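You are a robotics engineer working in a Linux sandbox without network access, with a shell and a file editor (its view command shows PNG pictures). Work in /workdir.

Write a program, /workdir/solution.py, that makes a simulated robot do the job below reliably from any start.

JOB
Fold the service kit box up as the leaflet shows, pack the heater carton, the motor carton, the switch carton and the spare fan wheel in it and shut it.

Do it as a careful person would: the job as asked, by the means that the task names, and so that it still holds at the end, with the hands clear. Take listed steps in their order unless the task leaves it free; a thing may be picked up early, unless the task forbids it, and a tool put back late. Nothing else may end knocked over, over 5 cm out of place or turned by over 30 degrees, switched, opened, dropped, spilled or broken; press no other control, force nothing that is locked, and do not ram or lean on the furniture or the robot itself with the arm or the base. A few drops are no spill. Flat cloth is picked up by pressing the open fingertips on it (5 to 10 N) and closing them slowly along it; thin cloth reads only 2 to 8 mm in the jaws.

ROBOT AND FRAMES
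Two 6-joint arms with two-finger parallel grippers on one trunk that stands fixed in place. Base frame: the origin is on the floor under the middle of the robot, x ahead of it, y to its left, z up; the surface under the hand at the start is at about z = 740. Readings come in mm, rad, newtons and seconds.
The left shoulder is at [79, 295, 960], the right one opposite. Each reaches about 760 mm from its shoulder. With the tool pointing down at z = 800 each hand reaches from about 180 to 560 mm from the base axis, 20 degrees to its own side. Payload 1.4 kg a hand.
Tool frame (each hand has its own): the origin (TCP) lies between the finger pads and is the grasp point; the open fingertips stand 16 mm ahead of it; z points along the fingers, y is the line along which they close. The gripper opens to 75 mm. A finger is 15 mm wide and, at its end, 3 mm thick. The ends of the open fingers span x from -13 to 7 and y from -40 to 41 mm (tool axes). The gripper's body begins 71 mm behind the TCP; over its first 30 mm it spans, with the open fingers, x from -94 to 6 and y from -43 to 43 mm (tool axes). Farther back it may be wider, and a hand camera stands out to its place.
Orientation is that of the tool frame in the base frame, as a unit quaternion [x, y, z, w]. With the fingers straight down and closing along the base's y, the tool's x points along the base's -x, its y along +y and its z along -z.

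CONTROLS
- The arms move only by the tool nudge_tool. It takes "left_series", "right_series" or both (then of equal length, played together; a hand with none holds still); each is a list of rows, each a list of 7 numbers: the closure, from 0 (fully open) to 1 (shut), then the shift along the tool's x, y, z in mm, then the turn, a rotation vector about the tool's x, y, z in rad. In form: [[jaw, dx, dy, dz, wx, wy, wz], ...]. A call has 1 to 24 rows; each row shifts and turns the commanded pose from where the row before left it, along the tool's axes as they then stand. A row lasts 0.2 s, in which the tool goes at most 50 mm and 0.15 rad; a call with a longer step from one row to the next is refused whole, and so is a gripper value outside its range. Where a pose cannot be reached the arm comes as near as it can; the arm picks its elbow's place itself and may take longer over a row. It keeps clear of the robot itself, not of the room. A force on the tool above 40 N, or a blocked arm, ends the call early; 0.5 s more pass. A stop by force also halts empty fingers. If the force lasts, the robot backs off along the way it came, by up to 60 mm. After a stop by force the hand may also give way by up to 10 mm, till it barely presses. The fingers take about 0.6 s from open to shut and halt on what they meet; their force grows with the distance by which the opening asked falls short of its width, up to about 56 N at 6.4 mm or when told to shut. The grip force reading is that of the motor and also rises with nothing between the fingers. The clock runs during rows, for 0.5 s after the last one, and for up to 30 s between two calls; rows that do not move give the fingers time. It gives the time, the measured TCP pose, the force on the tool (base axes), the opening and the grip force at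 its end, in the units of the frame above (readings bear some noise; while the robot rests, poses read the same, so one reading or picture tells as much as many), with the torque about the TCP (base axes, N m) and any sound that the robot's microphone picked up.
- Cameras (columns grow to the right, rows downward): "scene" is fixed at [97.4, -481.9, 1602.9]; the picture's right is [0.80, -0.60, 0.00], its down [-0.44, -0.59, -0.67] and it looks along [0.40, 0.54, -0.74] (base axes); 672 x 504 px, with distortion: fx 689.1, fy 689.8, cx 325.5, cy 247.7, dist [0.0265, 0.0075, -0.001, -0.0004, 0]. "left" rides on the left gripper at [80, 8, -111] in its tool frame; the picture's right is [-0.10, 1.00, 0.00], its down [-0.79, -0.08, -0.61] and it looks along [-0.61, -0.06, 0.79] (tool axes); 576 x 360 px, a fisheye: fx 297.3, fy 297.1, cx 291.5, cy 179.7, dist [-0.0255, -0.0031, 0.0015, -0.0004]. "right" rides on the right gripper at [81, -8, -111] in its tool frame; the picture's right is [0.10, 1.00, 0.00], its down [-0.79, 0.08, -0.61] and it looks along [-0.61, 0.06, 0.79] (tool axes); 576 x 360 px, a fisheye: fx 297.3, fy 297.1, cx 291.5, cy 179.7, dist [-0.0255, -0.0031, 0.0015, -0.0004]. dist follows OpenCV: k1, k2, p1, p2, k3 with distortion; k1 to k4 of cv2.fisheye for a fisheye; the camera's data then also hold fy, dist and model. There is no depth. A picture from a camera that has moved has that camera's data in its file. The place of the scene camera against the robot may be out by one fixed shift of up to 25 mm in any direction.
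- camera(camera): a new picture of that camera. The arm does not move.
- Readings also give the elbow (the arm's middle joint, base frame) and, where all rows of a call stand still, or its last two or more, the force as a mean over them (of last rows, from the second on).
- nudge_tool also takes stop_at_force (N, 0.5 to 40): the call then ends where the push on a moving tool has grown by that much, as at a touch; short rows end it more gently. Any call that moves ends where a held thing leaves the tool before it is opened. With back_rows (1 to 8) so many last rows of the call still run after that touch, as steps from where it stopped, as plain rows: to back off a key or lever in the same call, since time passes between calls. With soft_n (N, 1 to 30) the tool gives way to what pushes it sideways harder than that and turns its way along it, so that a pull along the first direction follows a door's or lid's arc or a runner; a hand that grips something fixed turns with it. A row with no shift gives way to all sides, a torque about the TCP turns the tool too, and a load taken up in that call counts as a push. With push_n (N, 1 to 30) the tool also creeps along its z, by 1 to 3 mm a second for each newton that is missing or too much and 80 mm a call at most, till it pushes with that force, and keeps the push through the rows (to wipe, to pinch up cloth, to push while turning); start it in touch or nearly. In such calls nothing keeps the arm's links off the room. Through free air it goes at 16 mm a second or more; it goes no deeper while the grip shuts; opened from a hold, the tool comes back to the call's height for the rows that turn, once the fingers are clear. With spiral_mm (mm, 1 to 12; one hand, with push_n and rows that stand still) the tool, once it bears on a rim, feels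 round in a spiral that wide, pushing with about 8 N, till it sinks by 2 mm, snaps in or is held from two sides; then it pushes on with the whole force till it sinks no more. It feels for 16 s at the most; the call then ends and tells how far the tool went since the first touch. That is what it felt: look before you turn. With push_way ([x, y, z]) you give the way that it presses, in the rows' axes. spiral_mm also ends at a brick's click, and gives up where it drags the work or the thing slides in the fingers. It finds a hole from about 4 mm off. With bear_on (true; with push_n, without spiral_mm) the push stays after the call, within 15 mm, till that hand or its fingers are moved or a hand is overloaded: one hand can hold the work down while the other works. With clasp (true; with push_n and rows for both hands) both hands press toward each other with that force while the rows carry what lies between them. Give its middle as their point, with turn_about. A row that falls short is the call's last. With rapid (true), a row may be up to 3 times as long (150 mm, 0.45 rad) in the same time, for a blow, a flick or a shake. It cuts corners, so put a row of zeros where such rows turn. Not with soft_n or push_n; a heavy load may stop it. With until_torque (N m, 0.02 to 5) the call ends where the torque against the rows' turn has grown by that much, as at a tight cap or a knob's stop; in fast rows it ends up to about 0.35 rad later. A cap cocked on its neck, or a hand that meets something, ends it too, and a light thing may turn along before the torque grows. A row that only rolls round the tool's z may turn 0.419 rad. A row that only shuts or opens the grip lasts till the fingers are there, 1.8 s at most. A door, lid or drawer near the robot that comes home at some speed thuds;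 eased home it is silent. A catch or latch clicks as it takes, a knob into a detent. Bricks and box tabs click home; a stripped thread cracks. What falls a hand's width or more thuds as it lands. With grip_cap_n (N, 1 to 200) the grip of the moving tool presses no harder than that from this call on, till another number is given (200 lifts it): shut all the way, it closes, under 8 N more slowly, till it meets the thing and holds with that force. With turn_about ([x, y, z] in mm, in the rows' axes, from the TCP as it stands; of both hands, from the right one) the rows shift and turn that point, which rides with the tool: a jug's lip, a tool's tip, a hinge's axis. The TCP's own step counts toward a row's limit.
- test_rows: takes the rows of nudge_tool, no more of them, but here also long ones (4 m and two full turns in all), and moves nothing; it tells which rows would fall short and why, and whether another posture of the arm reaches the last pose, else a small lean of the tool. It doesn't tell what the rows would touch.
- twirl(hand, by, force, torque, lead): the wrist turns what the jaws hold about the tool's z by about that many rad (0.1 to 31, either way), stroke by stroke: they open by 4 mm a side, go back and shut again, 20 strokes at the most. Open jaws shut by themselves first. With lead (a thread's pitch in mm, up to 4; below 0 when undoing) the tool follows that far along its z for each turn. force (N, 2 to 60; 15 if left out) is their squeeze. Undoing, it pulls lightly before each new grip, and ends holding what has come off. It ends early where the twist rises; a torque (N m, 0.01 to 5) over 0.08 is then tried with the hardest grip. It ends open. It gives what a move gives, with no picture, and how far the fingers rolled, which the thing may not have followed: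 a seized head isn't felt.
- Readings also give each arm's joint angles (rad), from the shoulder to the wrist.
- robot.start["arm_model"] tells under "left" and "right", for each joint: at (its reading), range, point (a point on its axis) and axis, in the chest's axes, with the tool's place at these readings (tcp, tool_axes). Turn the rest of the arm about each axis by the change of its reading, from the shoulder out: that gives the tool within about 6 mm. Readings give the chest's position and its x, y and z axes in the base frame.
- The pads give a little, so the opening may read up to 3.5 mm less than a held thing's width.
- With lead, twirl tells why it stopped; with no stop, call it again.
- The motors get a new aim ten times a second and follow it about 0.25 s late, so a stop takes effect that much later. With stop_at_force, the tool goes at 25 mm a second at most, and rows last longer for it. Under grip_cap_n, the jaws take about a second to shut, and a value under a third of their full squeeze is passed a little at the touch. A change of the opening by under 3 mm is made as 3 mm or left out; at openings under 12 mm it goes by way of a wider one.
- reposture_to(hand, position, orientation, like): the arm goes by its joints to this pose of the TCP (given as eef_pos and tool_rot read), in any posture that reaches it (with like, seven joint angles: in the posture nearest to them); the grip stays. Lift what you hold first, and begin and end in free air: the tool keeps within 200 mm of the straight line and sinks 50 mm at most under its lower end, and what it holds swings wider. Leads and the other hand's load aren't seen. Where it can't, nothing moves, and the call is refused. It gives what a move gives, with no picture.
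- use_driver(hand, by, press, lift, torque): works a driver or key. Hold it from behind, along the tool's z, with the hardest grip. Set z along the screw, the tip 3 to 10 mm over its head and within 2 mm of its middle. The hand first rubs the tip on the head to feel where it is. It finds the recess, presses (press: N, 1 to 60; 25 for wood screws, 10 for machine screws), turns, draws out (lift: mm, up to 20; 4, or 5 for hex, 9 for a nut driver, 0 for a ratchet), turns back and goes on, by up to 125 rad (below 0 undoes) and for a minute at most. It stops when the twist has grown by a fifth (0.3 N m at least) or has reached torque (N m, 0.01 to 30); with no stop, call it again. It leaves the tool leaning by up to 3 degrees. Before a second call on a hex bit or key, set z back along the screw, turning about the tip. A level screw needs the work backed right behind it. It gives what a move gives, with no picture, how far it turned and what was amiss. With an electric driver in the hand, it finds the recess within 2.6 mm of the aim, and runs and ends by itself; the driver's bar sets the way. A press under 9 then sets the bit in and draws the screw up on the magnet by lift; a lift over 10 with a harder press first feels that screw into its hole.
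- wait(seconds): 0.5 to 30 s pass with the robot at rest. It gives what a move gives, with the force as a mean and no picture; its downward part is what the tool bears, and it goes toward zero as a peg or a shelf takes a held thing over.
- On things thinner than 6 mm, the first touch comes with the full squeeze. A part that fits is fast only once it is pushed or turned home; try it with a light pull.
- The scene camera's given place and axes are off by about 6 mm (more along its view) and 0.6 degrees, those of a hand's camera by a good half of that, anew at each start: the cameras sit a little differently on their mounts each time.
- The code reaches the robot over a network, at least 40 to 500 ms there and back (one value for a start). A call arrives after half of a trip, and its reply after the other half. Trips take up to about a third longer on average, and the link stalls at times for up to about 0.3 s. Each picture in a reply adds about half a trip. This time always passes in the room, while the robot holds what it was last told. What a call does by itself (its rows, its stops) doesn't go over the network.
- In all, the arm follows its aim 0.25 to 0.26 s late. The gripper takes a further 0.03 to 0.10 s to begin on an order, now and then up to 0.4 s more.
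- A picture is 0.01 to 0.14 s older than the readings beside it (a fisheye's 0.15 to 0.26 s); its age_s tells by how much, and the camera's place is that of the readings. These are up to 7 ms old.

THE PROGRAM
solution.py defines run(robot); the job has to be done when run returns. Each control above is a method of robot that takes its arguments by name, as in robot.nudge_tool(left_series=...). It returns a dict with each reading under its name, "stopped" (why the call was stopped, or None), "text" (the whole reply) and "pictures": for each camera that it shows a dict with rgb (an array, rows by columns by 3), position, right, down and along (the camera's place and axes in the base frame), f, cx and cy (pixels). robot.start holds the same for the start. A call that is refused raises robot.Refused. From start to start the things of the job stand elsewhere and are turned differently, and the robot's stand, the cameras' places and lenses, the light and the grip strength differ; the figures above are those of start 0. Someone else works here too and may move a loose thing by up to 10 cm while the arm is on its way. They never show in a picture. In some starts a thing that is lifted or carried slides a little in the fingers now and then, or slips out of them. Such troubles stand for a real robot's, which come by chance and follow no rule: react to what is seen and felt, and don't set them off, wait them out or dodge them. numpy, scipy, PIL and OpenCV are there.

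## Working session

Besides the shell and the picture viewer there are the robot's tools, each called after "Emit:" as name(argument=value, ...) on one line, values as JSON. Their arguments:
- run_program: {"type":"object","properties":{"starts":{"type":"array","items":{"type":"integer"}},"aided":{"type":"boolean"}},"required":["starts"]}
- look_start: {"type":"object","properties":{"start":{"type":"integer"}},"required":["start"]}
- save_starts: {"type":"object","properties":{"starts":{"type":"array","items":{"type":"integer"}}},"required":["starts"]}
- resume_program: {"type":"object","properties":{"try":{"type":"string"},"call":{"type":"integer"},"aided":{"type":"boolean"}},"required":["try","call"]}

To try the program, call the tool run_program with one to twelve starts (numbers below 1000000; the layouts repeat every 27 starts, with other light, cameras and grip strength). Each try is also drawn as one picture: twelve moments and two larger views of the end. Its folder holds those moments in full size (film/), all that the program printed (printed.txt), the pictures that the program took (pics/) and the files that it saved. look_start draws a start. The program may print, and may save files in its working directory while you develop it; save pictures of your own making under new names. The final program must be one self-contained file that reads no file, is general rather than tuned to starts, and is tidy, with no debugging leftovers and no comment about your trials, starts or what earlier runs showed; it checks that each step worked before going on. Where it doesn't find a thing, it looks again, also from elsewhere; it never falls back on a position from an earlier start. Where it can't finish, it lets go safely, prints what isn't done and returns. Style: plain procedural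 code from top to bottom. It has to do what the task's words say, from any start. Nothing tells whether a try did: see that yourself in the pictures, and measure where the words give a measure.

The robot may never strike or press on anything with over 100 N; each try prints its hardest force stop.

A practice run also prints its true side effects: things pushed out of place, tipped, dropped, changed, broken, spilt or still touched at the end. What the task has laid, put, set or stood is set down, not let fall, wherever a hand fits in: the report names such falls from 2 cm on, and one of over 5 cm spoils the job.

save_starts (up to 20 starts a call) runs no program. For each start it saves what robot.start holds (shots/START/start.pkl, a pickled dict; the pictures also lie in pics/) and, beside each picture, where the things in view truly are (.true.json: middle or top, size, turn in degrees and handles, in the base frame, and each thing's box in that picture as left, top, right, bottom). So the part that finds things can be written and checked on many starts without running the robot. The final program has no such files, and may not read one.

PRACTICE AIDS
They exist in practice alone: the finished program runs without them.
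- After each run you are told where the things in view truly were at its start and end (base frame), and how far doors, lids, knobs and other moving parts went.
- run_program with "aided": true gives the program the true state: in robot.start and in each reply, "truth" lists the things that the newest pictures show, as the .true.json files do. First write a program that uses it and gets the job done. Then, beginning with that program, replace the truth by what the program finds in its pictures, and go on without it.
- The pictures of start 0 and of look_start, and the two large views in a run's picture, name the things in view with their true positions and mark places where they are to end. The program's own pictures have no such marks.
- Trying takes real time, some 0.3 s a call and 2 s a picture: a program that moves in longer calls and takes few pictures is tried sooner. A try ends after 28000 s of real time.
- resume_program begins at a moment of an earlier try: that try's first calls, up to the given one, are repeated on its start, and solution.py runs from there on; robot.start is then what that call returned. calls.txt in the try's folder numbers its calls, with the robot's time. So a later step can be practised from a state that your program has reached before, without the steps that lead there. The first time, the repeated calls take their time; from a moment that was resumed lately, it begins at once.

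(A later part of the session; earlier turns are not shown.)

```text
truly, at the start (base frame, mm): service kit box middle [519.0, 36.0, 741.0], turned 114.0 degrees; heater carton middle [375.0, 425.0, 753.0], turned 74.0 degrees; service kit box inside top [517.0, 35.0, 743.0], turned 114.0 degrees; motor carton middle [588.0, 378.0, 753.0], turned 171.0 degrees; switch carton middle [598.0, -238.0, 751.0], turned 86.0 degrees; spare fan wheel middle [324.0, -224.0, 748.0], turned -99.0 degrees; service kit box lid middle [352.0, -39.0, 741.0], turned to -0.0 degrees (shut 90.0, open 0.0); service kit box lid flap middle [276.0, -73.0, 741.0], turned to 0.0 degrees (shut 90.0, open 0.0); service kit box left lid wing middle [391.0, -131.0, 741.0], turned to 0.0 degrees (shut 90.0, open 0.0); service kit box right back ear middle [388.0, 99.0, 741.0], turned to 0.0 degrees (shut 90.0, open 0.0); service kit box right lid wing middle [309.0, 52.0, 741.0], turned to 0.0 degrees (shut 90.0, open 0.0); service kit box back wall middle [433.0, -2.0, 741.0], turned to -0.0 degrees (shut 90.0, open 0.0); service kit box right side middle [473.0, 137.0, 741.0], turned to 0.0 degrees (shut 90.0, open 0.0); service kit box left back ear middle [479.0, -103.0, 741.0], turned to 0.0 degrees (shut 90.0, open 0.0); service kit box right front ear middle [560.0, 176.0, 741.0], turned to -0.0 degrees (shut 90.0, open 0.0); service kit box left side middle [564.0, -65.0, 741.0], turned to -0.0 degrees (shut 90.0, open 0.0)
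truly, at the end (base frame, mm): service kit box middle [401.0, 60.0, 741.0], turned 179.0 degrees; service kit box wall top middle [402.0, 126.0, 791.0], turned to 84.8 degrees (shut 90.0, open 0.0); service kit box front wall middle [402.0, 129.0, 766.0], turned to 89.4 degrees (shut 90.0, open 0.0); service kit box inner wall middle [402.0, 122.0, 767.0], turned to 94.4 degrees (shut 90.0, open 0.0); service kit box right side middle [314.0, 61.0, 766.0], turned to 89.7 degrees (shut 90.0, open 0.0); service kit box right lid wing middle [321.0, 56.0, 769.0], turned to 99.1 degrees (shut 90.0, open 0.0); service kit box lid middle [400.0, 53.0, 787.0], turned to 95.3 degrees (shut 90.0, open 0.0); yellow banded nozzle middle [320.0, -550.0, 763.0], turned -90.0 degrees; service kit box left side middle [487.0, 58.0, 766.0], turned to 89.8 degrees (shut 90.0, open 0.0); service kit box back wall middle [399.0, -11.0, 766.0], turned to 87.7 degrees (shut 90.0, open 0.0); blue banded nozzle middle [395.0, -590.0, 767.0], turned -90.0 degrees; red banded nozzle middle [320.0, -630.0, 767.0], turned -90.0 degrees; green banded nozzle middle [395.0, -680.0, 770.0], turned -90.0 degrees
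truly, parts that move: service kit box lid turns from 90 (shut) to 0 (open) degrees: -0 at the start, -5 to 95.3 on the way, 95.3 at the end; service kit box lid flap turns from 90 (shut) to 0 (open) degrees: 0 at the start, 0 to 115.1 on the way, 84.4 at the end; service kit box left lid wing turns from 90 (shut) to 0 (open) degrees: 0 at the start, 0 to 172 on the way, 98.2 at the end; service kit box right back ear turns from 90 (shut) to 0 (open) degrees: 0 at the start, -1 to 172 on the way, 89.5 at the end; service kit box right lid wing turns from 90 (shut) to 0 (open) degrees: 0 at the start, 0 to 172 on the way, 99.1 at the end; service kit box back wall turns from 90 (shut) to 0 (open) degrees: -0 at the start, -1.5 to 90.7 on the way, 87.7 at the end; service kit box right side turns from 90 (shut) to 0 (open) degrees: 0 at the start, 0 to 122.9 on the way, 89.7 at the end; service kit box left back ear turns from 90 (shut) to 0 (open) degrees: 0 at the start, -1.3 to 160.8 on the way, 89.7 at the end
Could not lock the front wall this time: the inner wall does not give way
Could not pack the switch carton this time: stopped in row 2 (right hand): the held thing left the tool; the commanded pose is now the measured one
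The box is folded, packed and shut.

start 215: the program ran to its end; ended at 1891 s after 1039 calls; force stops 1, the hardest at 40 N; side effects: none; picture: runs/132_start215/film.png
truly, at the start (base frame, mm): service kit box middle [411.0, 146.0, 741.0], turned -173.0 degrees; heater carton middle [345.0, 362.0, 753.0], turned -177.0 degrees; service kit box inside top [411.0, 144.0, 743.0], turned -173.0 degrees; motor carton middle [616.0, 331.0, 753.0], turned -78.0 degrees; switch carton middle [382.0, -192.0, 751.0], turned -148.0 degrees; spare fan wheel middle [296.0, -179.0, 748.0], turned 173.0 degrees; service kit box inner wall middle [393.0, 294.0, 741.0], turned to -0.0 degrees (shut 90.0, open 0.0); service kit box right lid wing middle [334.0, -50.0, 741.0], turned to 0.0 degrees (shut 90.0, open 0.0); service kit box wall top middle [396.0, 267.0, 741.0], turned to -0.0 degrees (shut 90.0, open 0.0); service kit box right back ear middle [312.0, 40.0, 741.0], turned to 0.0 degrees (shut 90.0, open 0.0); service kit box right front ear middle [289.0, 227.0, 741.0], turned to -0.0 degrees (shut 90.0, open 0.0); service kit box front wall middle [400.0, 239.0, 741.0], turned to -0.0 degrees (shut 90.0, open 0.0); service kit box right side middle [301.0, 133.0, 741.0], turned to 0.0 degrees (shut 90.0, open 0.0); service kit box lid middle [433.0, -35.0, 741.0], turned to -0.0 degrees (shut 90.0, open 0.0); service kit box back wall middle [422.0, 53.0, 741.0], turned to -0.0 degrees (shut 90.0, open 0.0); service kit box left front ear middle [510.0, 254.0, 741.0], turned to -0.0 degrees (shut 90.0, open 0.0)
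truly, at the end (base frame, mm): service kit box middle [401.0, 55.0, 741.0], turned 177.0 degrees; service kit box wall top middle [404.0, 121.0, 791.0], turned to 82.9 degrees (shut 90.0, open 0.0); service kit box right front ear middle [347.0, 123.0, 766.0], turned to 89.6 degrees (shut 90.0, open 0.0); service kit box front wall middle [404.0, 124.0, 766.0], turned to 89.5 degrees (shut 90.0, open 0.0); service kit box inner wall middle [404.0, 117.0, 767.0], turned to 96.2 degrees (shut 90.0, open 0.0); service kit box right side middle [315.0, 59.0, 766.0], turned to 89.8 degrees (shut 90.0, open 0.0); service kit box right lid wing middle [322.0, 54.0, 769.0], turned to 99.2 degrees (shut 90.0, open 0.0); service kit box lid middle [401.0, 48.0, 787.0], turned to 95.3 degrees (shut 90.0, open 0.0); yellow banded nozzle middle [320.0, -550.0, 763.0], turned -90.0 degrees; service kit box back wall middle [398.0, -15.0, 766.0], turned to 87.7 degrees (shut 90.0, open 0.0); service kit box left side middle [488.0, 51.0, 766.0], turned to 89.8 degrees (shut 90.0, open 0.0); blue banded nozzle middle [395.0, -590.0, 767.0], turned -90.0 degrees; red banded nozzle middle [320.0, -630.0, 767.0], turned -90.0 degrees; green banded nozzle middle [395.0, -680.0, 770.0], turned -90.0 degrees
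truly, parts that move: service kit box inner wall turns from 90 (shut) to 0 (open) degrees: -0 at the start, -0 to 124.7 on the way, 96.2 at the end; service kit box right lid wing turns from 90 (shut) to 0 (open) degrees: 0 at the start, 0 to 172 on the way, 99.2 at the end; service kit box wall top turns from 90 (shut) to 0 (open) degrees: -0 at the start, -0.5 to 88.9 on the way, 82.9 at the end; service kit box right back ear turns from 90 (shut) to 0 (open) degrees: 0 at the start, -1.2 to 172 on the way, 89.5 at the end; service kit box right front ear turns from 90 (shut) to 0 (open) degrees: -0 at the start, -0.9 to 151.9 on the way, 89.6 at the end; service kit box front wall turns from 90 (shut) to 0 (open) degrees: -0 at the start, -0.3 to 91.2 on the way, 89.5 at the end; service kit box right side turns from 90 (shut) to 0 (open) degrees: 0 at the start, 0 to 129.1 on the way, 89.8 at the end; service kit box lid turns from 90 (shut) to 0 (open) degrees: -0 at the start, -2 to 95.3 on the way, 95.3 at the end
Could not fold the near side this time: stopped in row 6 (left hand): the force on the tool passed its limit at 40 N (the readings are from after the stop); the commanded pose is now the measured one
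The box is folded, packed and shut.

start 216: the program ran to its end; ended at 1751 s after 964 calls; force stops 0; side effects: none; picture: runs/132_start216/film.png
truly, at the start (base frame, mm): service kit box middle [467.0, 147.0, 741.0], turned 162.0 degrees; heater carton middle [605.0, 404.0, 753.0], turned 41.0 degrees; service kit box inside top [467.0, 146.0, 743.0], turned 162.0 degrees; motor carton middle [699.0, 86.0, 753.0], turned 119.0 degrees; switch carton middle [654.0, -62.0, 751.0], turned -114.0 degrees; spare fan wheel middle [519.0, -305.0, 748.0], turned -149.0 degrees; service kit box right side middle [361.0, 182.0, 741.0], turned to 0.0 degrees (shut 90.0, open 0.0); service kit box lid flap middle [384.0, -105.0, 741.0], turned to 0.0 degrees (shut 90.0, open 0.0); service kit box right front ear middle [391.0, 272.0, 741.0], turned to -0.0 degrees (shut 90.0, open 0.0); service kit box right back ear middle [333.0, 94.0, 741.0], turned to 0.0 degrees (shut 90.0, open 0.0); service kit box right lid wing middle [314.0, 3.0, 741.0], turned to 0.0 degrees (shut 90.0, open 0.0); service kit box lid middle [410.0, -26.0, 741.0], turned to -0.0 degrees (shut 90.0, open 0.0); service kit box front wall middle [496.0, 236.0, 741.0], turned to -0.0 degrees (shut 90.0, open 0.0); service kit box wall top middle [505.0, 263.0, 741.0], turned to -0.0 degrees (shut 90.0, open 0.0); service kit box back wall middle [438.0, 58.0, 741.0], turned to -0.0 degrees (shut 90.0, open 0.0); service kit box left lid wing middle [505.0, -60.0, 741.0], turned to 0.0 degrees (shut 90.0, open 0.0)
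truly, at the end (base frame, mm): service kit box wall top middle [406.0, 119.0, 791.0], turned to 84.2 degrees (shut 90.0, open 0.0); service kit box front wall middle [406.0, 122.0, 766.0], turned to 89.4 degrees (shut 90.0, open 0.0); service kit box inner wall middle [405.0, 115.0, 767.0], turned to 94.9 degrees (shut 90.0, open 0.0); service kit box right side middle [317.0, 56.0, 766.0], turned to 89.7 degrees (shut 90.0, open 0.0); service kit box right lid wing middle [324.0, 51.0, 769.0], turned to 98.8 degrees (shut 90.0, open 0.0); service kit box lid middle [403.0, 46.0, 787.0], turned to 95.3 degrees (shut 90.0, open 0.0); yellow banded nozzle middle [370.0, -550.0, 763.0], turned -90.0 degrees; service kit box back wall middle [401.0, -17.0, 766.0], turned to 87.7 degrees (shut 90.0, open 0.0); service kit box left side middle [490.0, 50.0, 766.0], turned to 89.8 degrees (shut 90.0, open 0.0); blue banded nozzle middle [445.0, -590.0, 767.0], turned -90.0 degrees; red banded nozzle middle [370.0, -630.0, 767.0], turned -90.0 degrees; green banded nozzle middle [445.0, -680.0, 770.0], turned -90.0 degrees
truly, parts that move: service kit box right side turns from 90 (shut) to 0 (open) degrees: 0 at the start, 0 to 120.4 on the way, 89.7 at the end; service kit box lid flap turns from 90 (shut) to 0 (open) degrees: 0 at the start, 0 to 115 on the way, 84.4 at the end; service kit box right front ear turns from 90 (shut) to 0 (open) degrees: -0 at the start, -1 to 154.7 on the way, 89.6 at the end; service kit box right back ear turns from 90 (shut) to 0 (open) degrees: 0 at the start, -1 to 172 on the way, 89.5 at the end; service kit box right lid wing turns from 90 (shut) to 0 (open) degrees: 0 at the start, 0 to 172 on the way, 98.8 at the end; service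 kit box lid turns from 90 (shut) to 0 (open) degrees: -0 at the start, -2.2 to 95.3 on the way, 95.3 at the end; service kit box front wall turns from 90 (shut) to 0 (open) degrees: -0 at the start, -0.2 to 92.2 on the way, 89.4 at the end; service kit box wall top turns from 90 (shut) to 0 (open) degrees: -0 at the start, -0.3 to 89 on the way, 84.2 at the end
Could not pack the heater carton this time: the heater carton has been moved
The box is folded, packed and shut.

start 218: the program ran to its end; ended at 2459 s after 1140 calls; force stops 0; side effects: none; picture: runs/132_start218/film.png
truly, at the start (base frame, mm): service kit box middle [456.0, -67.0, 741.0], turned -170.0 degrees; heater carton middle [696.0, 70.0, 753.0], turned -30.0 degrees; service kit box inside top [456.0, -69.0, 743.0], turned -170.0 degrees; motor carton middle [268.0, 73.0, 753.0], turned 128.0 degrees; switch carton middle [260.0, -146.0, 751.0], turned -55.0 degrees; spare fan wheel middle [301.0, -318.0, 748.0], turned -27.0 degrees; service kit box right back ear middle [362.0, -177.0, 741.0], turned to 0.0 degrees (shut 90.0, open 0.0); service kit box right lid wing middle [388.0, -266.0, 741.0], turned to 0.0 degrees (shut 90.0, open 0.0); service kit box right side middle [346.0, -86.0, 741.0], turned to -0.0 degrees (shut 90.0, open 0.0); service kit box back wall middle [471.0, -159.0, 741.0], turned to -0.0 degrees (shut 90.0, open 0.0); service kit box lid middle [486.0, -247.0, 741.0], turned to -0.0 degrees (shut 90.0, open 0.0); service kit box lid flap middle [500.0, -329.0, 741.0], turned to 0.0 degrees (shut 90.0, open 0.0); service kit box right front ear middle [330.0, 8.0, 741.0], turned to -0.0 degrees (shut 90.0, open 0.0); service kit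 box left lid wing middle [585.0, -233.0, 741.0], turned to 0.0 degrees (shut 90.0, open 0.0); service kit box left back ear middle [581.0, -140.0, 741.0], turned to 0.0 degrees (shut 90.0, open 0.0); service kit box front wall middle [440.0, 26.0, 741.0], turned to -0.0 degrees (shut 90.0, open 0.0)
truly, at the end (base frame, mm): service kit box wall top middle [398.0, 121.0, 791.0], turned to 84.3 degrees (shut 90.0, open 0.0); service kit box front wall middle [399.0, 125.0, 766.0], turned to 89.4 degrees (shut 90.0, open 0.0); service kit box inner wall middle [398.0, 117.0, 767.0], turned to 94.8 degrees (shut 90.0, open 0.0); service kit box right side middle [310.0, 58.0, 766.0], turned to 89.8 degrees (shut 90.0, open 0.0); service kit box lid middle [397.0, 48.0, 787.0], turned to 95.3 degrees (shut 90.0, open 0.0); service kit box right lid wing middle [317.0, 52.0, 769.0], turned to 98.8 degrees (shut 90.0, open 0.0); service kit box left side middle [483.0, 53.0, 766.0], turned to 89.8 degrees (shut 90.0, open 0.0); service kit box back wall middle [395.0, -15.0, 766.0], turned to 87.7 degrees (shut 90.0, open 0.0); leaflet middle [731.0, -216.0, 873.0], turned -97.0 degrees
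truly, parts that move: service kit box right back ear turns from 90 (shut) to 0 (open) degrees: 0 at the start, -0.7 to 172 on the way, 90 at the end; service kit box right lid wing turns from 90 (shut) to 0 (open) degrees: 0 at the start, 0 to 172 on the way, 98.8 at the end; service kit box right side turns from 90 (shut) to 0 (open) degrees: -0 at the start, -0 to 118.8 on the way, 89.8 at the end; service kit box back wall turns from 90 (shut) to 0 (open) degrees: -0 at the start, -1 to 90.8 on the way, 87.7 at the end; service kit box lid turns from 90 (shut) to 0 (open) degrees: -0 at the start, -1.9 to 95.3 on the way, 95.3 at the end; service kit box lid flap turns from 90 (shut) to 0 (open) degrees: 0 at the start, 0 to 115.9 on the way, 84.4 at the end; service kit box right front ear turns from 90 (shut) to 0 (open) degrees: -0 at the start, -0.7 to 152.4 on the way, 89.6 at the end; service kit box left lid wing turns from 90 (shut) to 0 (open) degrees: 0 at the start, 0 to 172 on the way, 99.4 at the end
Could not fold the far side this time: stopped in row 24 (right hand): the arm was blocked (hand on something outside); the commanded pose is now the measured one
Could not lock the front wall this time: the inner wall did not come down
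The box is folded, packed and shut.

start 223: the program ran to its end; ended at 1861 s after 991 calls; force stops 0; side effects: none; picture: runs/132_start223/film.png
truly, at the start (base frame, mm): service kit box middle [468.0, 103.0, 741.0], turned -165.0 degrees; heater carton middle [442.0, 449.0, 753.0], turned -112.0 degrees; service kit box inside top [468.0, 102.0, 743.0], turned -165.0 degrees; motor carton middle [761.0, 452.0, 753.0], turned -88.0 degrees; switch carton middle [412.0, -212.0, 751.0], turned -134.0 degrees; spare fan wheel middle [377.0, -316.0, 748.0], turned 142.0 degrees; service kit box right back ear middle [386.0, -16.0, 741.0], turned to 0.0 degrees (shut 90.0, open 0.0); service kit box right side middle [361.0, 74.0, 741.0], turned to -0.0 degrees (shut 90.0, open 0.0); service kit box right lid wing middle [420.0, -102.0, 741.0], turned to 0.0 degrees (shut 90.0, open 0.0); service kit box right front ear middle [336.0, 165.0, 741.0], turned to -0.0 degrees (shut 90.0, open 0.0); service kit box back wall middle [493.0, 13.0, 741.0], turned to -0.0 degrees (shut 90.0, open 0.0); service kit box lid middle [516.0, -73.0, 741.0], turned to -0.0 degrees (shut 90.0, open 0.0); service kit box lid flap middle [538.0, -154.0, 741.0], turned to 0.0 degrees (shut 90.0, open 0.0); service kit box front wall middle [443.0, 194.0, 741.0], turned to -0.0 degrees (shut 90.0, open 0.0); service kit box wall top middle [436.0, 221.0, 741.0], turned to -0.0 degrees (shut 90.0, open 0.0); service kit box inner wall middle [429.0, 247.0, 741.0], turned to 0.0 degrees (shut 90.0, open 0.0)
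truly, at the end (base frame, mm): service kit box middle [404.0, 51.0, 741.0], turned 179.0 degrees; service kit box wall top middle [405.0, 117.0, 791.0], turned to 82.4 degrees (shut 90.0, open 0.0); service kit box front wall middle [405.0, 120.0, 766.0], turned to 89.5 degrees (shut 90.0, open 0.0); service kit box inner wall middle [405.0, 113.0, 767.0], turned to 96.7 degrees (shut 90.0, open 0.0); yellow banded nozzle middle [370.0, -500.0, 763.0], turned -90.0 degrees; service kit box right side middle [317.0, 53.0, 766.0], turned to 89.7 degrees (shut 90.0, open 0.0); service kit box right lid wing middle [324.0, 48.0, 769.0], turned to 99.2 degrees (shut 90.0, open 0.0); service kit box lid middle [403.0, 44.0, 787.0], turned to 95.3 degrees (shut 90.0, open 0.0); blue banded nozzle middle [445.0, -540.0, 767.0], turned -90.0 degrees; service kit box back wall middle [402.0, -19.0, 766.0], turned to 87.7 degrees (shut 90.0, open 0.0); service kit box left side middle [490.0, 49.0, 766.0], turned to 89.8 degrees (shut 90.0, open 0.0); red banded nozzle middle [370.0, -580.0, 767.0], turned -90.0 degrees; green banded nozzle middle [445.0, -630.0, 770.0], turned -90.0 degrees; white banded nozzle middle [370.0, -660.0, 770.0], turned -90.0 degrees; nozzle holder middle [580.0, -590.0, 754.0], turned -90.0 degrees
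truly, parts that move: service kit box right back ear turns from 90 (shut) to 0 (open) degrees: 0 at the start, -0.7 to 172 on the way, 89.5 at the end; service kit box right side turns from 90 (shut) to 0 (open) degrees: -0 at the start, -0 to 124.5 on the way, 89.7 at the end; service kit box right lid wing turns from 90 (shut) to 0 (open) degrees: 0 at the start, 0 to 172 on the way, 99.2 at the end; service kit box right front ear turns from 90 (shut) to 0 (open) degrees: -0 at the start, -0.7 to 152.3 on the way, 89.6 at the end; service kit box back wall turns from 90 (shut) to 0 (open) degrees: -0 at the start, -2.8 to 90.7 on the way, 87.7 at the end; service kit box lid turns from 90 (shut) to 0 (open) degrees: -0 at the start, -1.9 to 95.3 on the way, 95.3 at the end; service kit box lid flap turns from 90 (shut) to 0 (open) degrees: 0 at the start, 0 to 120.4 on the way, 84.4 at the end; service kit box front wall turns from 90 (shut) to 0 (open) degrees: -0 at the start, -0.2 to 91 on the way, 89.5 at the end
Could not fold the far side this time: stopped in row 24 (left hand): the arm was blocked (hand on something outside); the commanded pose is now the measured one
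The box is folded, packed and shut.

start 226: the program ran to its end; ended at 2118 s after 1050 calls; force stops 0; side effects: none; picture: runs/132_start226/film.png
truly, at the start (base frame, mm): service kit box middle [454.0, -14.0, 741.0], turned -33.0 degrees; heater carton middle [425.0, 335.0, 753.0], turned -28.0 degrees; service kit box inside top [455.0, -13.0, 743.0], turned -33.0 degrees; motor carton middle [245.0, 333.0, 753.0], turned 87.0 degrees; switch carton middle [271.0, -198.0, 751.0], turned 157.0 degrees; spare fan wheel middle [480.0, -257.0, 748.0], turned -17.0 degrees; service kit box inner wall middle [374.0, -139.0, 741.0], turned to 0.0 degrees (shut 90.0, open 0.0); service kit box wall top middle [388.0, -116.0, 741.0], turned to -0.0 degrees (shut 90.0, open 0.0); service kit box left back ear middle [411.0, 124.0, 741.0], turned to 0.0 degrees (shut 90.0, open 0.0); service kit box left front ear middle [309.0, -34.0, 741.0], turned to -0.0 degrees (shut 90.0, open 0.0); service kit box front wall middle [403.0, -93.0, 741.0], turned to -0.0 degrees (shut 90.0, open 0.0); service kit box left lid wing middle [470.0, 196.0, 741.0], turned to 0.0 degrees (shut 90.0, open 0.0); service kit box left side middle [361.0, 46.0, 741.0], turned to -0.0 degrees (shut 90.0, open 0.0); service kit box right front ear middle [496.0, -154.0, 741.0], turned to -0.0 degrees (shut 90.0, open 0.0); service kit box back wall middle [505.0, 65.0, 741.0], turned to -0.0 degrees (shut 90.0, open 0.0); service kit box lid middle [553.0, 139.0, 741.0], turned to -0.0 degrees (shut 90.0, open 0.0)
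truly, at the end (base frame, mm): service kit box wall top middle [406.0, -122.0, 791.0], turned to 83.7 degrees (shut 90.0, open 0.0); service kit box front wall middle [406.0, -125.0, 766.0], turned to 89.4 degrees (shut 90.0, open 0.0); service kit box inner wall middle [406.0, -118.0, 767.0], turned to 95.4 degrees (shut 90.0, open 0.0); service kit box left side middle [317.0, -60.0, 766.0], turned to 89.7 degrees (shut 90.0, open 0.0); service kit box left lid wing middle [324.0, -55.0, 769.0], turned to 99.6 degrees (shut 90.0, open 0.0); service kit box lid middle [403.0, -49.0, 787.0], turned to 95.3 degrees (shut 90.0, open 0.0); yellow banded nozzle middle [270.0, -550.0, 763.0], turned -90.0 degrees; service kit box back wall middle [400.0, 14.0, 766.0], turned to 87.7 degrees (shut 90.0, open 0.0); service kit box right side middle [490.0, -52.0, 766.0], turned to 89.8 degrees (shut 90.0, open 0.0); blue banded nozzle middle [345.0, -590.0, 767.0], turned -90.0 degrees; red banded nozzle middle [270.0, -630.0, 767.0], turned -90.0 degrees; green banded nozzle middle [345.0, -680.0, 770.0], turned -90.0 degrees; nozzle holder middle [480.0, -640.0, 754.0], turned -90.0 degrees
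truly, parts that move: service kit box inner wall turns from 90 (shut) to 0 (open) degrees: 0 at the start, 0 to 122.9 on the way, 95.4 at the end; service kit box wall top turns from 90 (shut) to 0 (open) degrees: -0 at the start, -0.3 to 88.9 on the way, 83.7 at the end; service kit box left back ear turns from 90 (shut) to 0 (open) degrees: 0 at the start, -0.8 to 172 on the way, 89.5 at the end; service kit box left front ear turns from 90 (shut) to 0 (open) degrees: -0 at the start, -0.9 to 156 on the way, 89.6 at the end; service kit box front wall turns from 90 (shut) to 0 (open) degrees: -0 at the start, -0.1 to 92.4 on the way, 89.4 at the end; service kit box left lid wing turns from 90 (shut) to 0 (open) degrees: 0 at the start, 0 to 172 on the way, 99.6 at the end; service kit box left side turns from 90 (shut) to 0 (open) degrees: -0 at the start, -0 to 126.2 on the way, 89.7 at the end; service kit box right front ear turns from 90 (shut) to 0 (open) degrees: -0 at the start, -1.5 to 159.4 on the way, 89.6 at the end
The box is folded, packed and shut.

start 229: the program ran to its end; ended at 1969 s after 1065 calls; force stops 1, the hardest at 40 N; side effects: none; picture: runs/132_start229/film.png
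truly, at the start (base frame, mm): service kit box middle [434.0, 150.0, 741.0], turned 177.0 degrees; heater carton middle [377.0, 499.0, 753.0], turned -176.0 degrees; service kit box inside top [434.0, 148.0, 743.0], turned 177.0 degrees; motor carton middle [574.0, 391.0, 753.0], turned -86.0 degrees; switch carton middle [313.0, -214.0, 751.0], turned -41.0 degrees; spare fan wheel middle [586.0, -106.0, 748.0], turned 8.0 degrees; service kit box right lid wing middle [324.0, -30.0, 741.0], turned to 0.0 degrees (shut 90.0, open 0.0); service kit box right back ear middle [318.0, 63.0, 741.0], turned to 0.0 degrees (shut 90.0, open 0.0); service kit box lid middle [425.0, -32.0, 741.0], turned to -0.0 degrees (shut 90.0, open 0.0); service kit box right front ear middle [328.0, 251.0, 741.0], turned to -0.0 degrees (shut 90.0, open 0.0); service kit box lid flap middle [420.0, -116.0, 741.0], turned to 0.0 degrees (shut 90.0, open 0.0); service kit box back wall middle [429.0, 56.0, 741.0], turned to -0.0 degrees (shut 90.0, open 0.0); service kit box right side middle [323.0, 156.0, 741.0], turned to -0.0 degrees (shut 90.0, open 0.0); service kit box front wall middle [439.0, 244.0, 741.0], turned to -0.0 degrees (shut 90.0, open 0.0); service kit box wall top middle [440.0, 272.0, 741.0], turned to -0.0 degrees (shut 90.0, open 0.0); service kit box inner wall middle [442.0, 299.0, 741.0], turned to 0.0 degrees (shut 90.0, open 0.0)
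truly, at the end (base frame, mm): service kit box wall top middle [408.0, 121.0, 791.0], turned to 83.3 degrees (shut 90.0, open 0.0); service kit box front wall middle [409.0, 124.0, 766.0], turned to 89.5 degrees (shut 90.0, open 0.0); service kit box inner wall middle [408.0, 117.0, 767.0], turned to 95.8 degrees (shut 90.0, open 0.0); yellow banded nozzle middle [270.0, -500.0, 763.0], turned -90.0 degrees; service kit box right side middle [318.0, 61.0, 766.0], turned to 89.7 degrees (shut 90.0, open 0.0); service kit box right lid wing middle [325.0, 55.0, 769.0], turned to 99.0 degrees (shut 90.0, open 0.0); service kit box lid middle [404.0, 48.0, 787.0], turned to 95.3 degrees (shut 90.0, open 0.0); blue banded nozzle middle [345.0, -540.0, 767.0], turned -90.0 degrees; service kit box back wall middle [399.0, -15.0, 766.0], turned to 87.7 degrees (shut 90.0, open 0.0); service kit box left side middle [490.0, 49.0, 766.0], turned to 89.8 degrees (shut 90.0, open 0.0); red banded nozzle middle [270.0, -580.0, 767.0], turned -90.0 degrees; green banded nozzle middle [345.0, -630.0, 770.0], turned -90.0 degrees; nozzle holder middle [480.0, -590.0, 754.0], turned -90.0 degrees; white banded nozzle middle [270.0, -660.0, 770.0], turned -90.0 degrees
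truly, parts that move: service kit box right lid wing turns from 90 (shut) to 0 (open) degrees: 0 at the start, 0 to 172 on the way, 99 at the end; service kit box right back ear turns from 90 (shut) to 0 (open) degrees: 0 at the start, -0.9 to 172 on the way, 89.5 at the end; service kit box lid turns from 90 (shut) to 0 (open) degrees: -0 at the start, -1.8 to 95.3 on the way, 95.3 at the end; service kit box right front ear turns from 90 (shut) to 0 (open) degrees: -0 at the start, -1 to 153.7 on the way, 89.6 at the end; service kit box lid flap turns from 90 (shut) to 0 (open) degrees: 0 at the start, 0 to 112.3 on the way, 84.4 at the end; service kit box back wall turns from 90 (shut) to 0 (open) degrees: -0 at the start, -2.1 to 90.7 on the way, 87.7 at the end; service kit box right side turns from 90 (shut) to 0 (open) degrees: -0 at the start, -0 to 125.8 on the way, 89.7 at the end; service kit box front wall turns from 90 (shut) to 0 (open) degrees: -0 at the start, -0.1 to 91.8 on the way, 89.5 at the end
Could not move the switch carton out of the way this time: the switch carton has been moved
Could not fold the far side this time: stopped in row 3 (left hand): the arm was blocked (hand on something outside); the commanded pose is now the measured one
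Could not fold the near side this time: stopped in row 6 (left hand): the force on the tool passed its limit at 40 N (the readings are from after the stop); the commanded pose is now the measured one
The box is folded, packed and shut.

start 233: the program ran to its end; ended at 2512 s after 1124 calls; force stops 1, the hardest at 42 N; side effects: none; picture: runs/132_start233/film.png
truly, at the start (base frame, mm): service kit box middle [402.0, 181.0, 741.0], turned 8.0 degrees; heater carton middle [611.0, 357.0, 753.0], turned -172.0 degrees; service kit box inside top [402.0, 183.0, 743.0], turned 8.0 degrees; motor carton middle [478.0, 480.0, 753.0], turned 19.0 degrees; switch carton middle [533.0, -162.0, 751.0], turned 16.0 degrees; spare fan wheel middle [307.0, -187.0, 748.0], turned 47.0 degrees; service kit box left front ear middle [305.0, 72.0, 741.0], turned to -0.0 degrees (shut 90.0, open 0.0); service kit box left back ear middle [280.0, 259.0, 741.0], turned to 0.0 degrees (shut 90.0, open 0.0); service kit box left lid wing middle [279.0, 352.0, 741.0], turned to 0.0 degrees (shut 90.0, open 0.0); service kit box inner wall middle [422.0, 33.0, 741.0], turned to 0.0 degrees (shut 90.0, open 0.0); service kit box wall top middle [418.0, 61.0, 741.0], turned to -0.0 degrees (shut 90.0, open 0.0); service kit box back wall middle [390.0, 274.0, 741.0], turned to -0.0 degrees (shut 90.0, open 0.0); service kit box left side middle [292.0, 167.0, 741.0], turned to -0.0 degrees (shut 90.0, open 0.0); service kit box front wall middle [415.0, 88.0, 741.0], turned to -0.0 degrees (shut 90.0, open 0.0); service kit box lid middle [379.0, 362.0, 741.0], turned to -0.0 degrees (shut 90.0, open 0.0); service kit box lid flap middle [368.0, 445.0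, 741.0], turned to 0.0 degrees (shut 90.0, open 0.0)
truly, at the end (base frame, mm): service kit box wall top middle [411.0, -119.0, 791.0], turned to 84.1 degrees (shut 90.0, open 0.0); service kit box front wall middle [411.0, -123.0, 766.0], turned to 89.4 degrees (shut 90.0, open 0.0); service kit box inner wall middle [411.0, -116.0, 767.0], turned to 95.0 degrees (shut 90.0, open 0.0); yellow banded nozzle middle [270.0, -500.0, 763.0], turned -90.0 degrees; service kit box left side middle [321.0, -57.0, 766.0], turned to 89.8 degrees (shut 90.0, open 0.0); service kit box left lid wing middle [329.0, -52.0, 769.0], turned to 100.1 degrees (shut 90.0, open 0.0); service kit box lid middle [408.0, -46.0, 787.0], turned to 95.3 degrees (shut 90.0, open 0.0); blue banded nozzle middle [345.0, -540.0, 767.0], turned -90.0 degrees; service kit box back wall middle [405.0, 17.0, 766.0], turned to 87.7 degrees (shut 90.0, open 0.0); service kit box right side middle [494.0, -50.0, 766.0], turned to 89.8 degrees (shut 90.0, open 0.0); red banded nozzle middle [270.0, -580.0, 767.0], turned -90.0 degrees; green banded nozzle middle [345.0, -630.0, 770.0], turned -90.0 degrees; nozzle holder middle [480.0, -590.0, 754.0], turned -90.0 degrees; white banded nozzle middle [270.0, -660.0, 770.0], turned -90.0 degrees
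truly, parts that move: service kit box left front ear turns from 90 (shut) to 0 (open) degrees: -0 at the start, -0.8 to 152 on the way, 89.6 at the end; service kit box left back ear turns from 90 (shut) to 0 (open) degrees: 0 at the start, -0.7 to 172 on the way, 89.7 at the end; service kit box left lid wing turns from 90 (shut) to 0 (open) degrees: 0 at the start, 0 to 172 on the way, 100.1 at the end; service kit box inner wall turns from 90 (shut) to 0 (open) degrees: 0 at the start, 0 to 120.9 on the way, 95 at the end; service kit box wall top turns from 90 (shut) to 0 (open) degrees: -0 at the start, -0.4 to 88.5 on the way, 84.1 at the end; service kit box back wall turns from 90 (shut) to 0 (open) degrees: -0 at the start, -1.1 to 90.8 on the way, 87.7 at the end; service kit box left side turns from 90 (shut) to 0 (open) degrees: -0 at the start, -0 to 122.4 on the way, 89.8 at the end; service kit box front wall turns from 90 (shut) to 0 (open) degrees: -0 at the start, -0.2 to 92.4 on the way, 89.4 at the end
Could not move the spare fan wheel out of the way this time: the spare fan wheel has been moved
Could not lock the front wall this time: stopped in row 9 (right hand): the force on the tool passed its limit at 42 N (the readings are from after the stop); the commanded pose is now the measured one
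The box is folded, packed and shut.

start 236: the program ran to its end; ended at 2154 s after 1014 calls; force stops 0; side effects: none; picture: runs/132_start236/film.png
truly, at the start (base frame, mm): service kit box middle [490.0, 21.0, 741.0], turned -8.0 degrees; heater carton middle [511.0, 430.0, 753.0], turned 3.0 degrees; service kit box inside top [490.0, 23.0, 743.0], turned -8.0 degrees; motor carton middle [337.0, 398.0, 753.0], turned -62.0 degrees; switch carton middle [295.0, -43.0, 751.0], turned 53.0 degrees; spare fan wheel middle [549.0, -240.0, 748.0], turned 71.0 degrees; service kit box left front ear middle [366.0, -57.0, 741.0], turned to -0.0 degrees (shut 90.0, open 0.0); service kit box left lid wing middle [417.0, 219.0, 741.0], turned to 0.0 degrees (shut 90.0, open 0.0); service kit box left back ear middle [394.0, 129.0, 741.0], turned to 0.0 degrees (shut 90.0, open 0.0); service kit box left side middle [380.0, 37.0, 741.0], turned to -0.0 degrees (shut 90.0, open 0.0); service kit box inner wall middle [468.0, -127.0, 741.0], turned to 0.0 degrees (shut 90.0, open 0.0); service kit box wall top middle [472.0, -99.0, 741.0], turned to -0.0 degrees (shut 90.0, open 0.0); service kit box front wall middle [476.0, -72.0, 741.0], turned to -0.0 degrees (shut 90.0, open 0.0); service kit box lid middle [516.0, 201.0, 741.0], turned to -0.0 degrees (shut 90.0, open 0.0); service kit box back wall middle [503.0, 114.0, 741.0], turned to -0.0 degrees (shut 90.0, open 0.0); service kit box lid flap middle [528.0, 284.0, 741.0], turned to 0.0 degrees (shut 90.0, open 0.0)
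truly, at the end (base frame, mm): service kit box middle [406.0, -54.0, 741.0], turned 3.0 degrees; service kit box wall top middle [409.0, -120.0, 791.0], turned to 80.5 degrees (shut 90.0, open 0.0); service kit box front wall middle [410.0, -123.0, 766.0], turned to 89.5 degrees (shut 90.0, open 0.0); service kit box inner wall middle [409.0, -116.0, 767.0], turned to 98.6 degrees (shut 90.0, open 0.0); service kit box left side middle [319.0, -59.0, 766.0], turned to 89.7 degrees (shut 90.0, open 0.0); service kit box left lid wing middle [327.0, -53.0, 769.0], turned to 99.9 degrees (shut 90.0, open 0.0); service kit box lid middle [405.0, -47.0, 787.0], turned to 95.3 degrees (shut 90.0, open 0.0); yellow banded nozzle middle [320.0, -550.0, 763.0], turned -90.0 degrees; service kit box back wall middle [402.0, 16.0, 766.0], turned to 87.7 degrees (shut 90.0, open 0.0); service kit box right side middle [492.0, -49.0, 766.0], turned to 89.8 degrees (shut 90.0, open 0.0); blue banded nozzle middle [395.0, -590.0, 767.0], turned -90.0 degrees; red banded nozzle middle [320.0, -630.0, 767.0], turned -90.0 degrees; green banded nozzle middle [395.0, -680.0, 770.0], turned -90.0 degrees
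truly, parts that move: service kit box left front ear turns from 90 (shut) to 0 (open) degrees: -0 at the start, -0.7 to 148.6 on the way, 89.6 at the end; service kit box left lid wing turns from 90 (shut) to 0 (open) degrees: 0 at the start, 0 to 172 on the way, 99.9 at the end; service kit box left back ear turns from 90 (shut) to 0 (open) degrees: 0 at the start, -0.7 to 172 on the way, 89.5 at the end; service kit box left side turns from 90 (shut) to 0 (open) degrees: -0 at the start, -0 to 122.2 on the way, 89.7 at the end; service kit box inner wall turns from 90 (shut) to 0 (open) degrees: 0 at the start, 0 to 126.7 on the way, 98.6 at the end; service kit box wall top turns from 90 (shut) to 0 (open) degrees: -0 at the start, -0.3 to 87 on the way, 80.5 at the end; service kit box front wall turns from 90 (shut) to 0 (open) degrees: -0 at the start, -0.3 to 91.5 on the way, 89.5 at the end; service kit box lid turns from 90 (shut) to 0 (open) degrees: -0 at the start, -2.5 to 95.3 on the way, 95.3 at the end
Could not pack the switch carton this time: the switch carton has been moved
The box is folded, packed and shut.
```

```bash
cd /workdir && cmp solution.py runs/132_start211/solution.py && echo same && cat dev/m_end.py
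```

```text
same
import sys,glob,cv2,numpy as np,os
runs=sorted(glob.glob('runs/126_*'))
def tiles(idx):
    T=[]
    for r in runs:
        p=sorted(glob.glob(r+'/pics/*.png'),key=lambda f:int(os.path.basename(f).split('_')[0]))
        im=cv2.imread(p[idx]); cv2.putText(im,r[9:]+' '+os.path.basename(p[idx]),(5,350),0,.7,(0,255,255),2); T.append(im)
    T+= [0*T[0]]*(12-len(T))
    return np.vstack([np.hstack(T[i:i+3]) for i in range(0,12,3)])
cv2.imwrite('v/end_a.png',tiles(int(sys.argv[1])))
T=[]
for r in runs:
    im=cv2.imread(sorted(glob.glob(r+'/film/*.png'))[-1]); im=cv2.resize(im,(560,420)); cv2.putText(im,r[9:],(5,410),0,.7,(0,255,255),2); T.append(im)
T+= [0*T[0]]*(12-len(T)); cv2.imwrite('v/end_b.png',np.vstack([np.hstack(T[i:i+3]) for i in range(0,12,3)]))
```

```bash
cd /workdir && sed -i "s#runs/126_\*#runs/132_*#" dev/m_end.py && python3 dev/m_end.py -6
```

```text
(no output)
```

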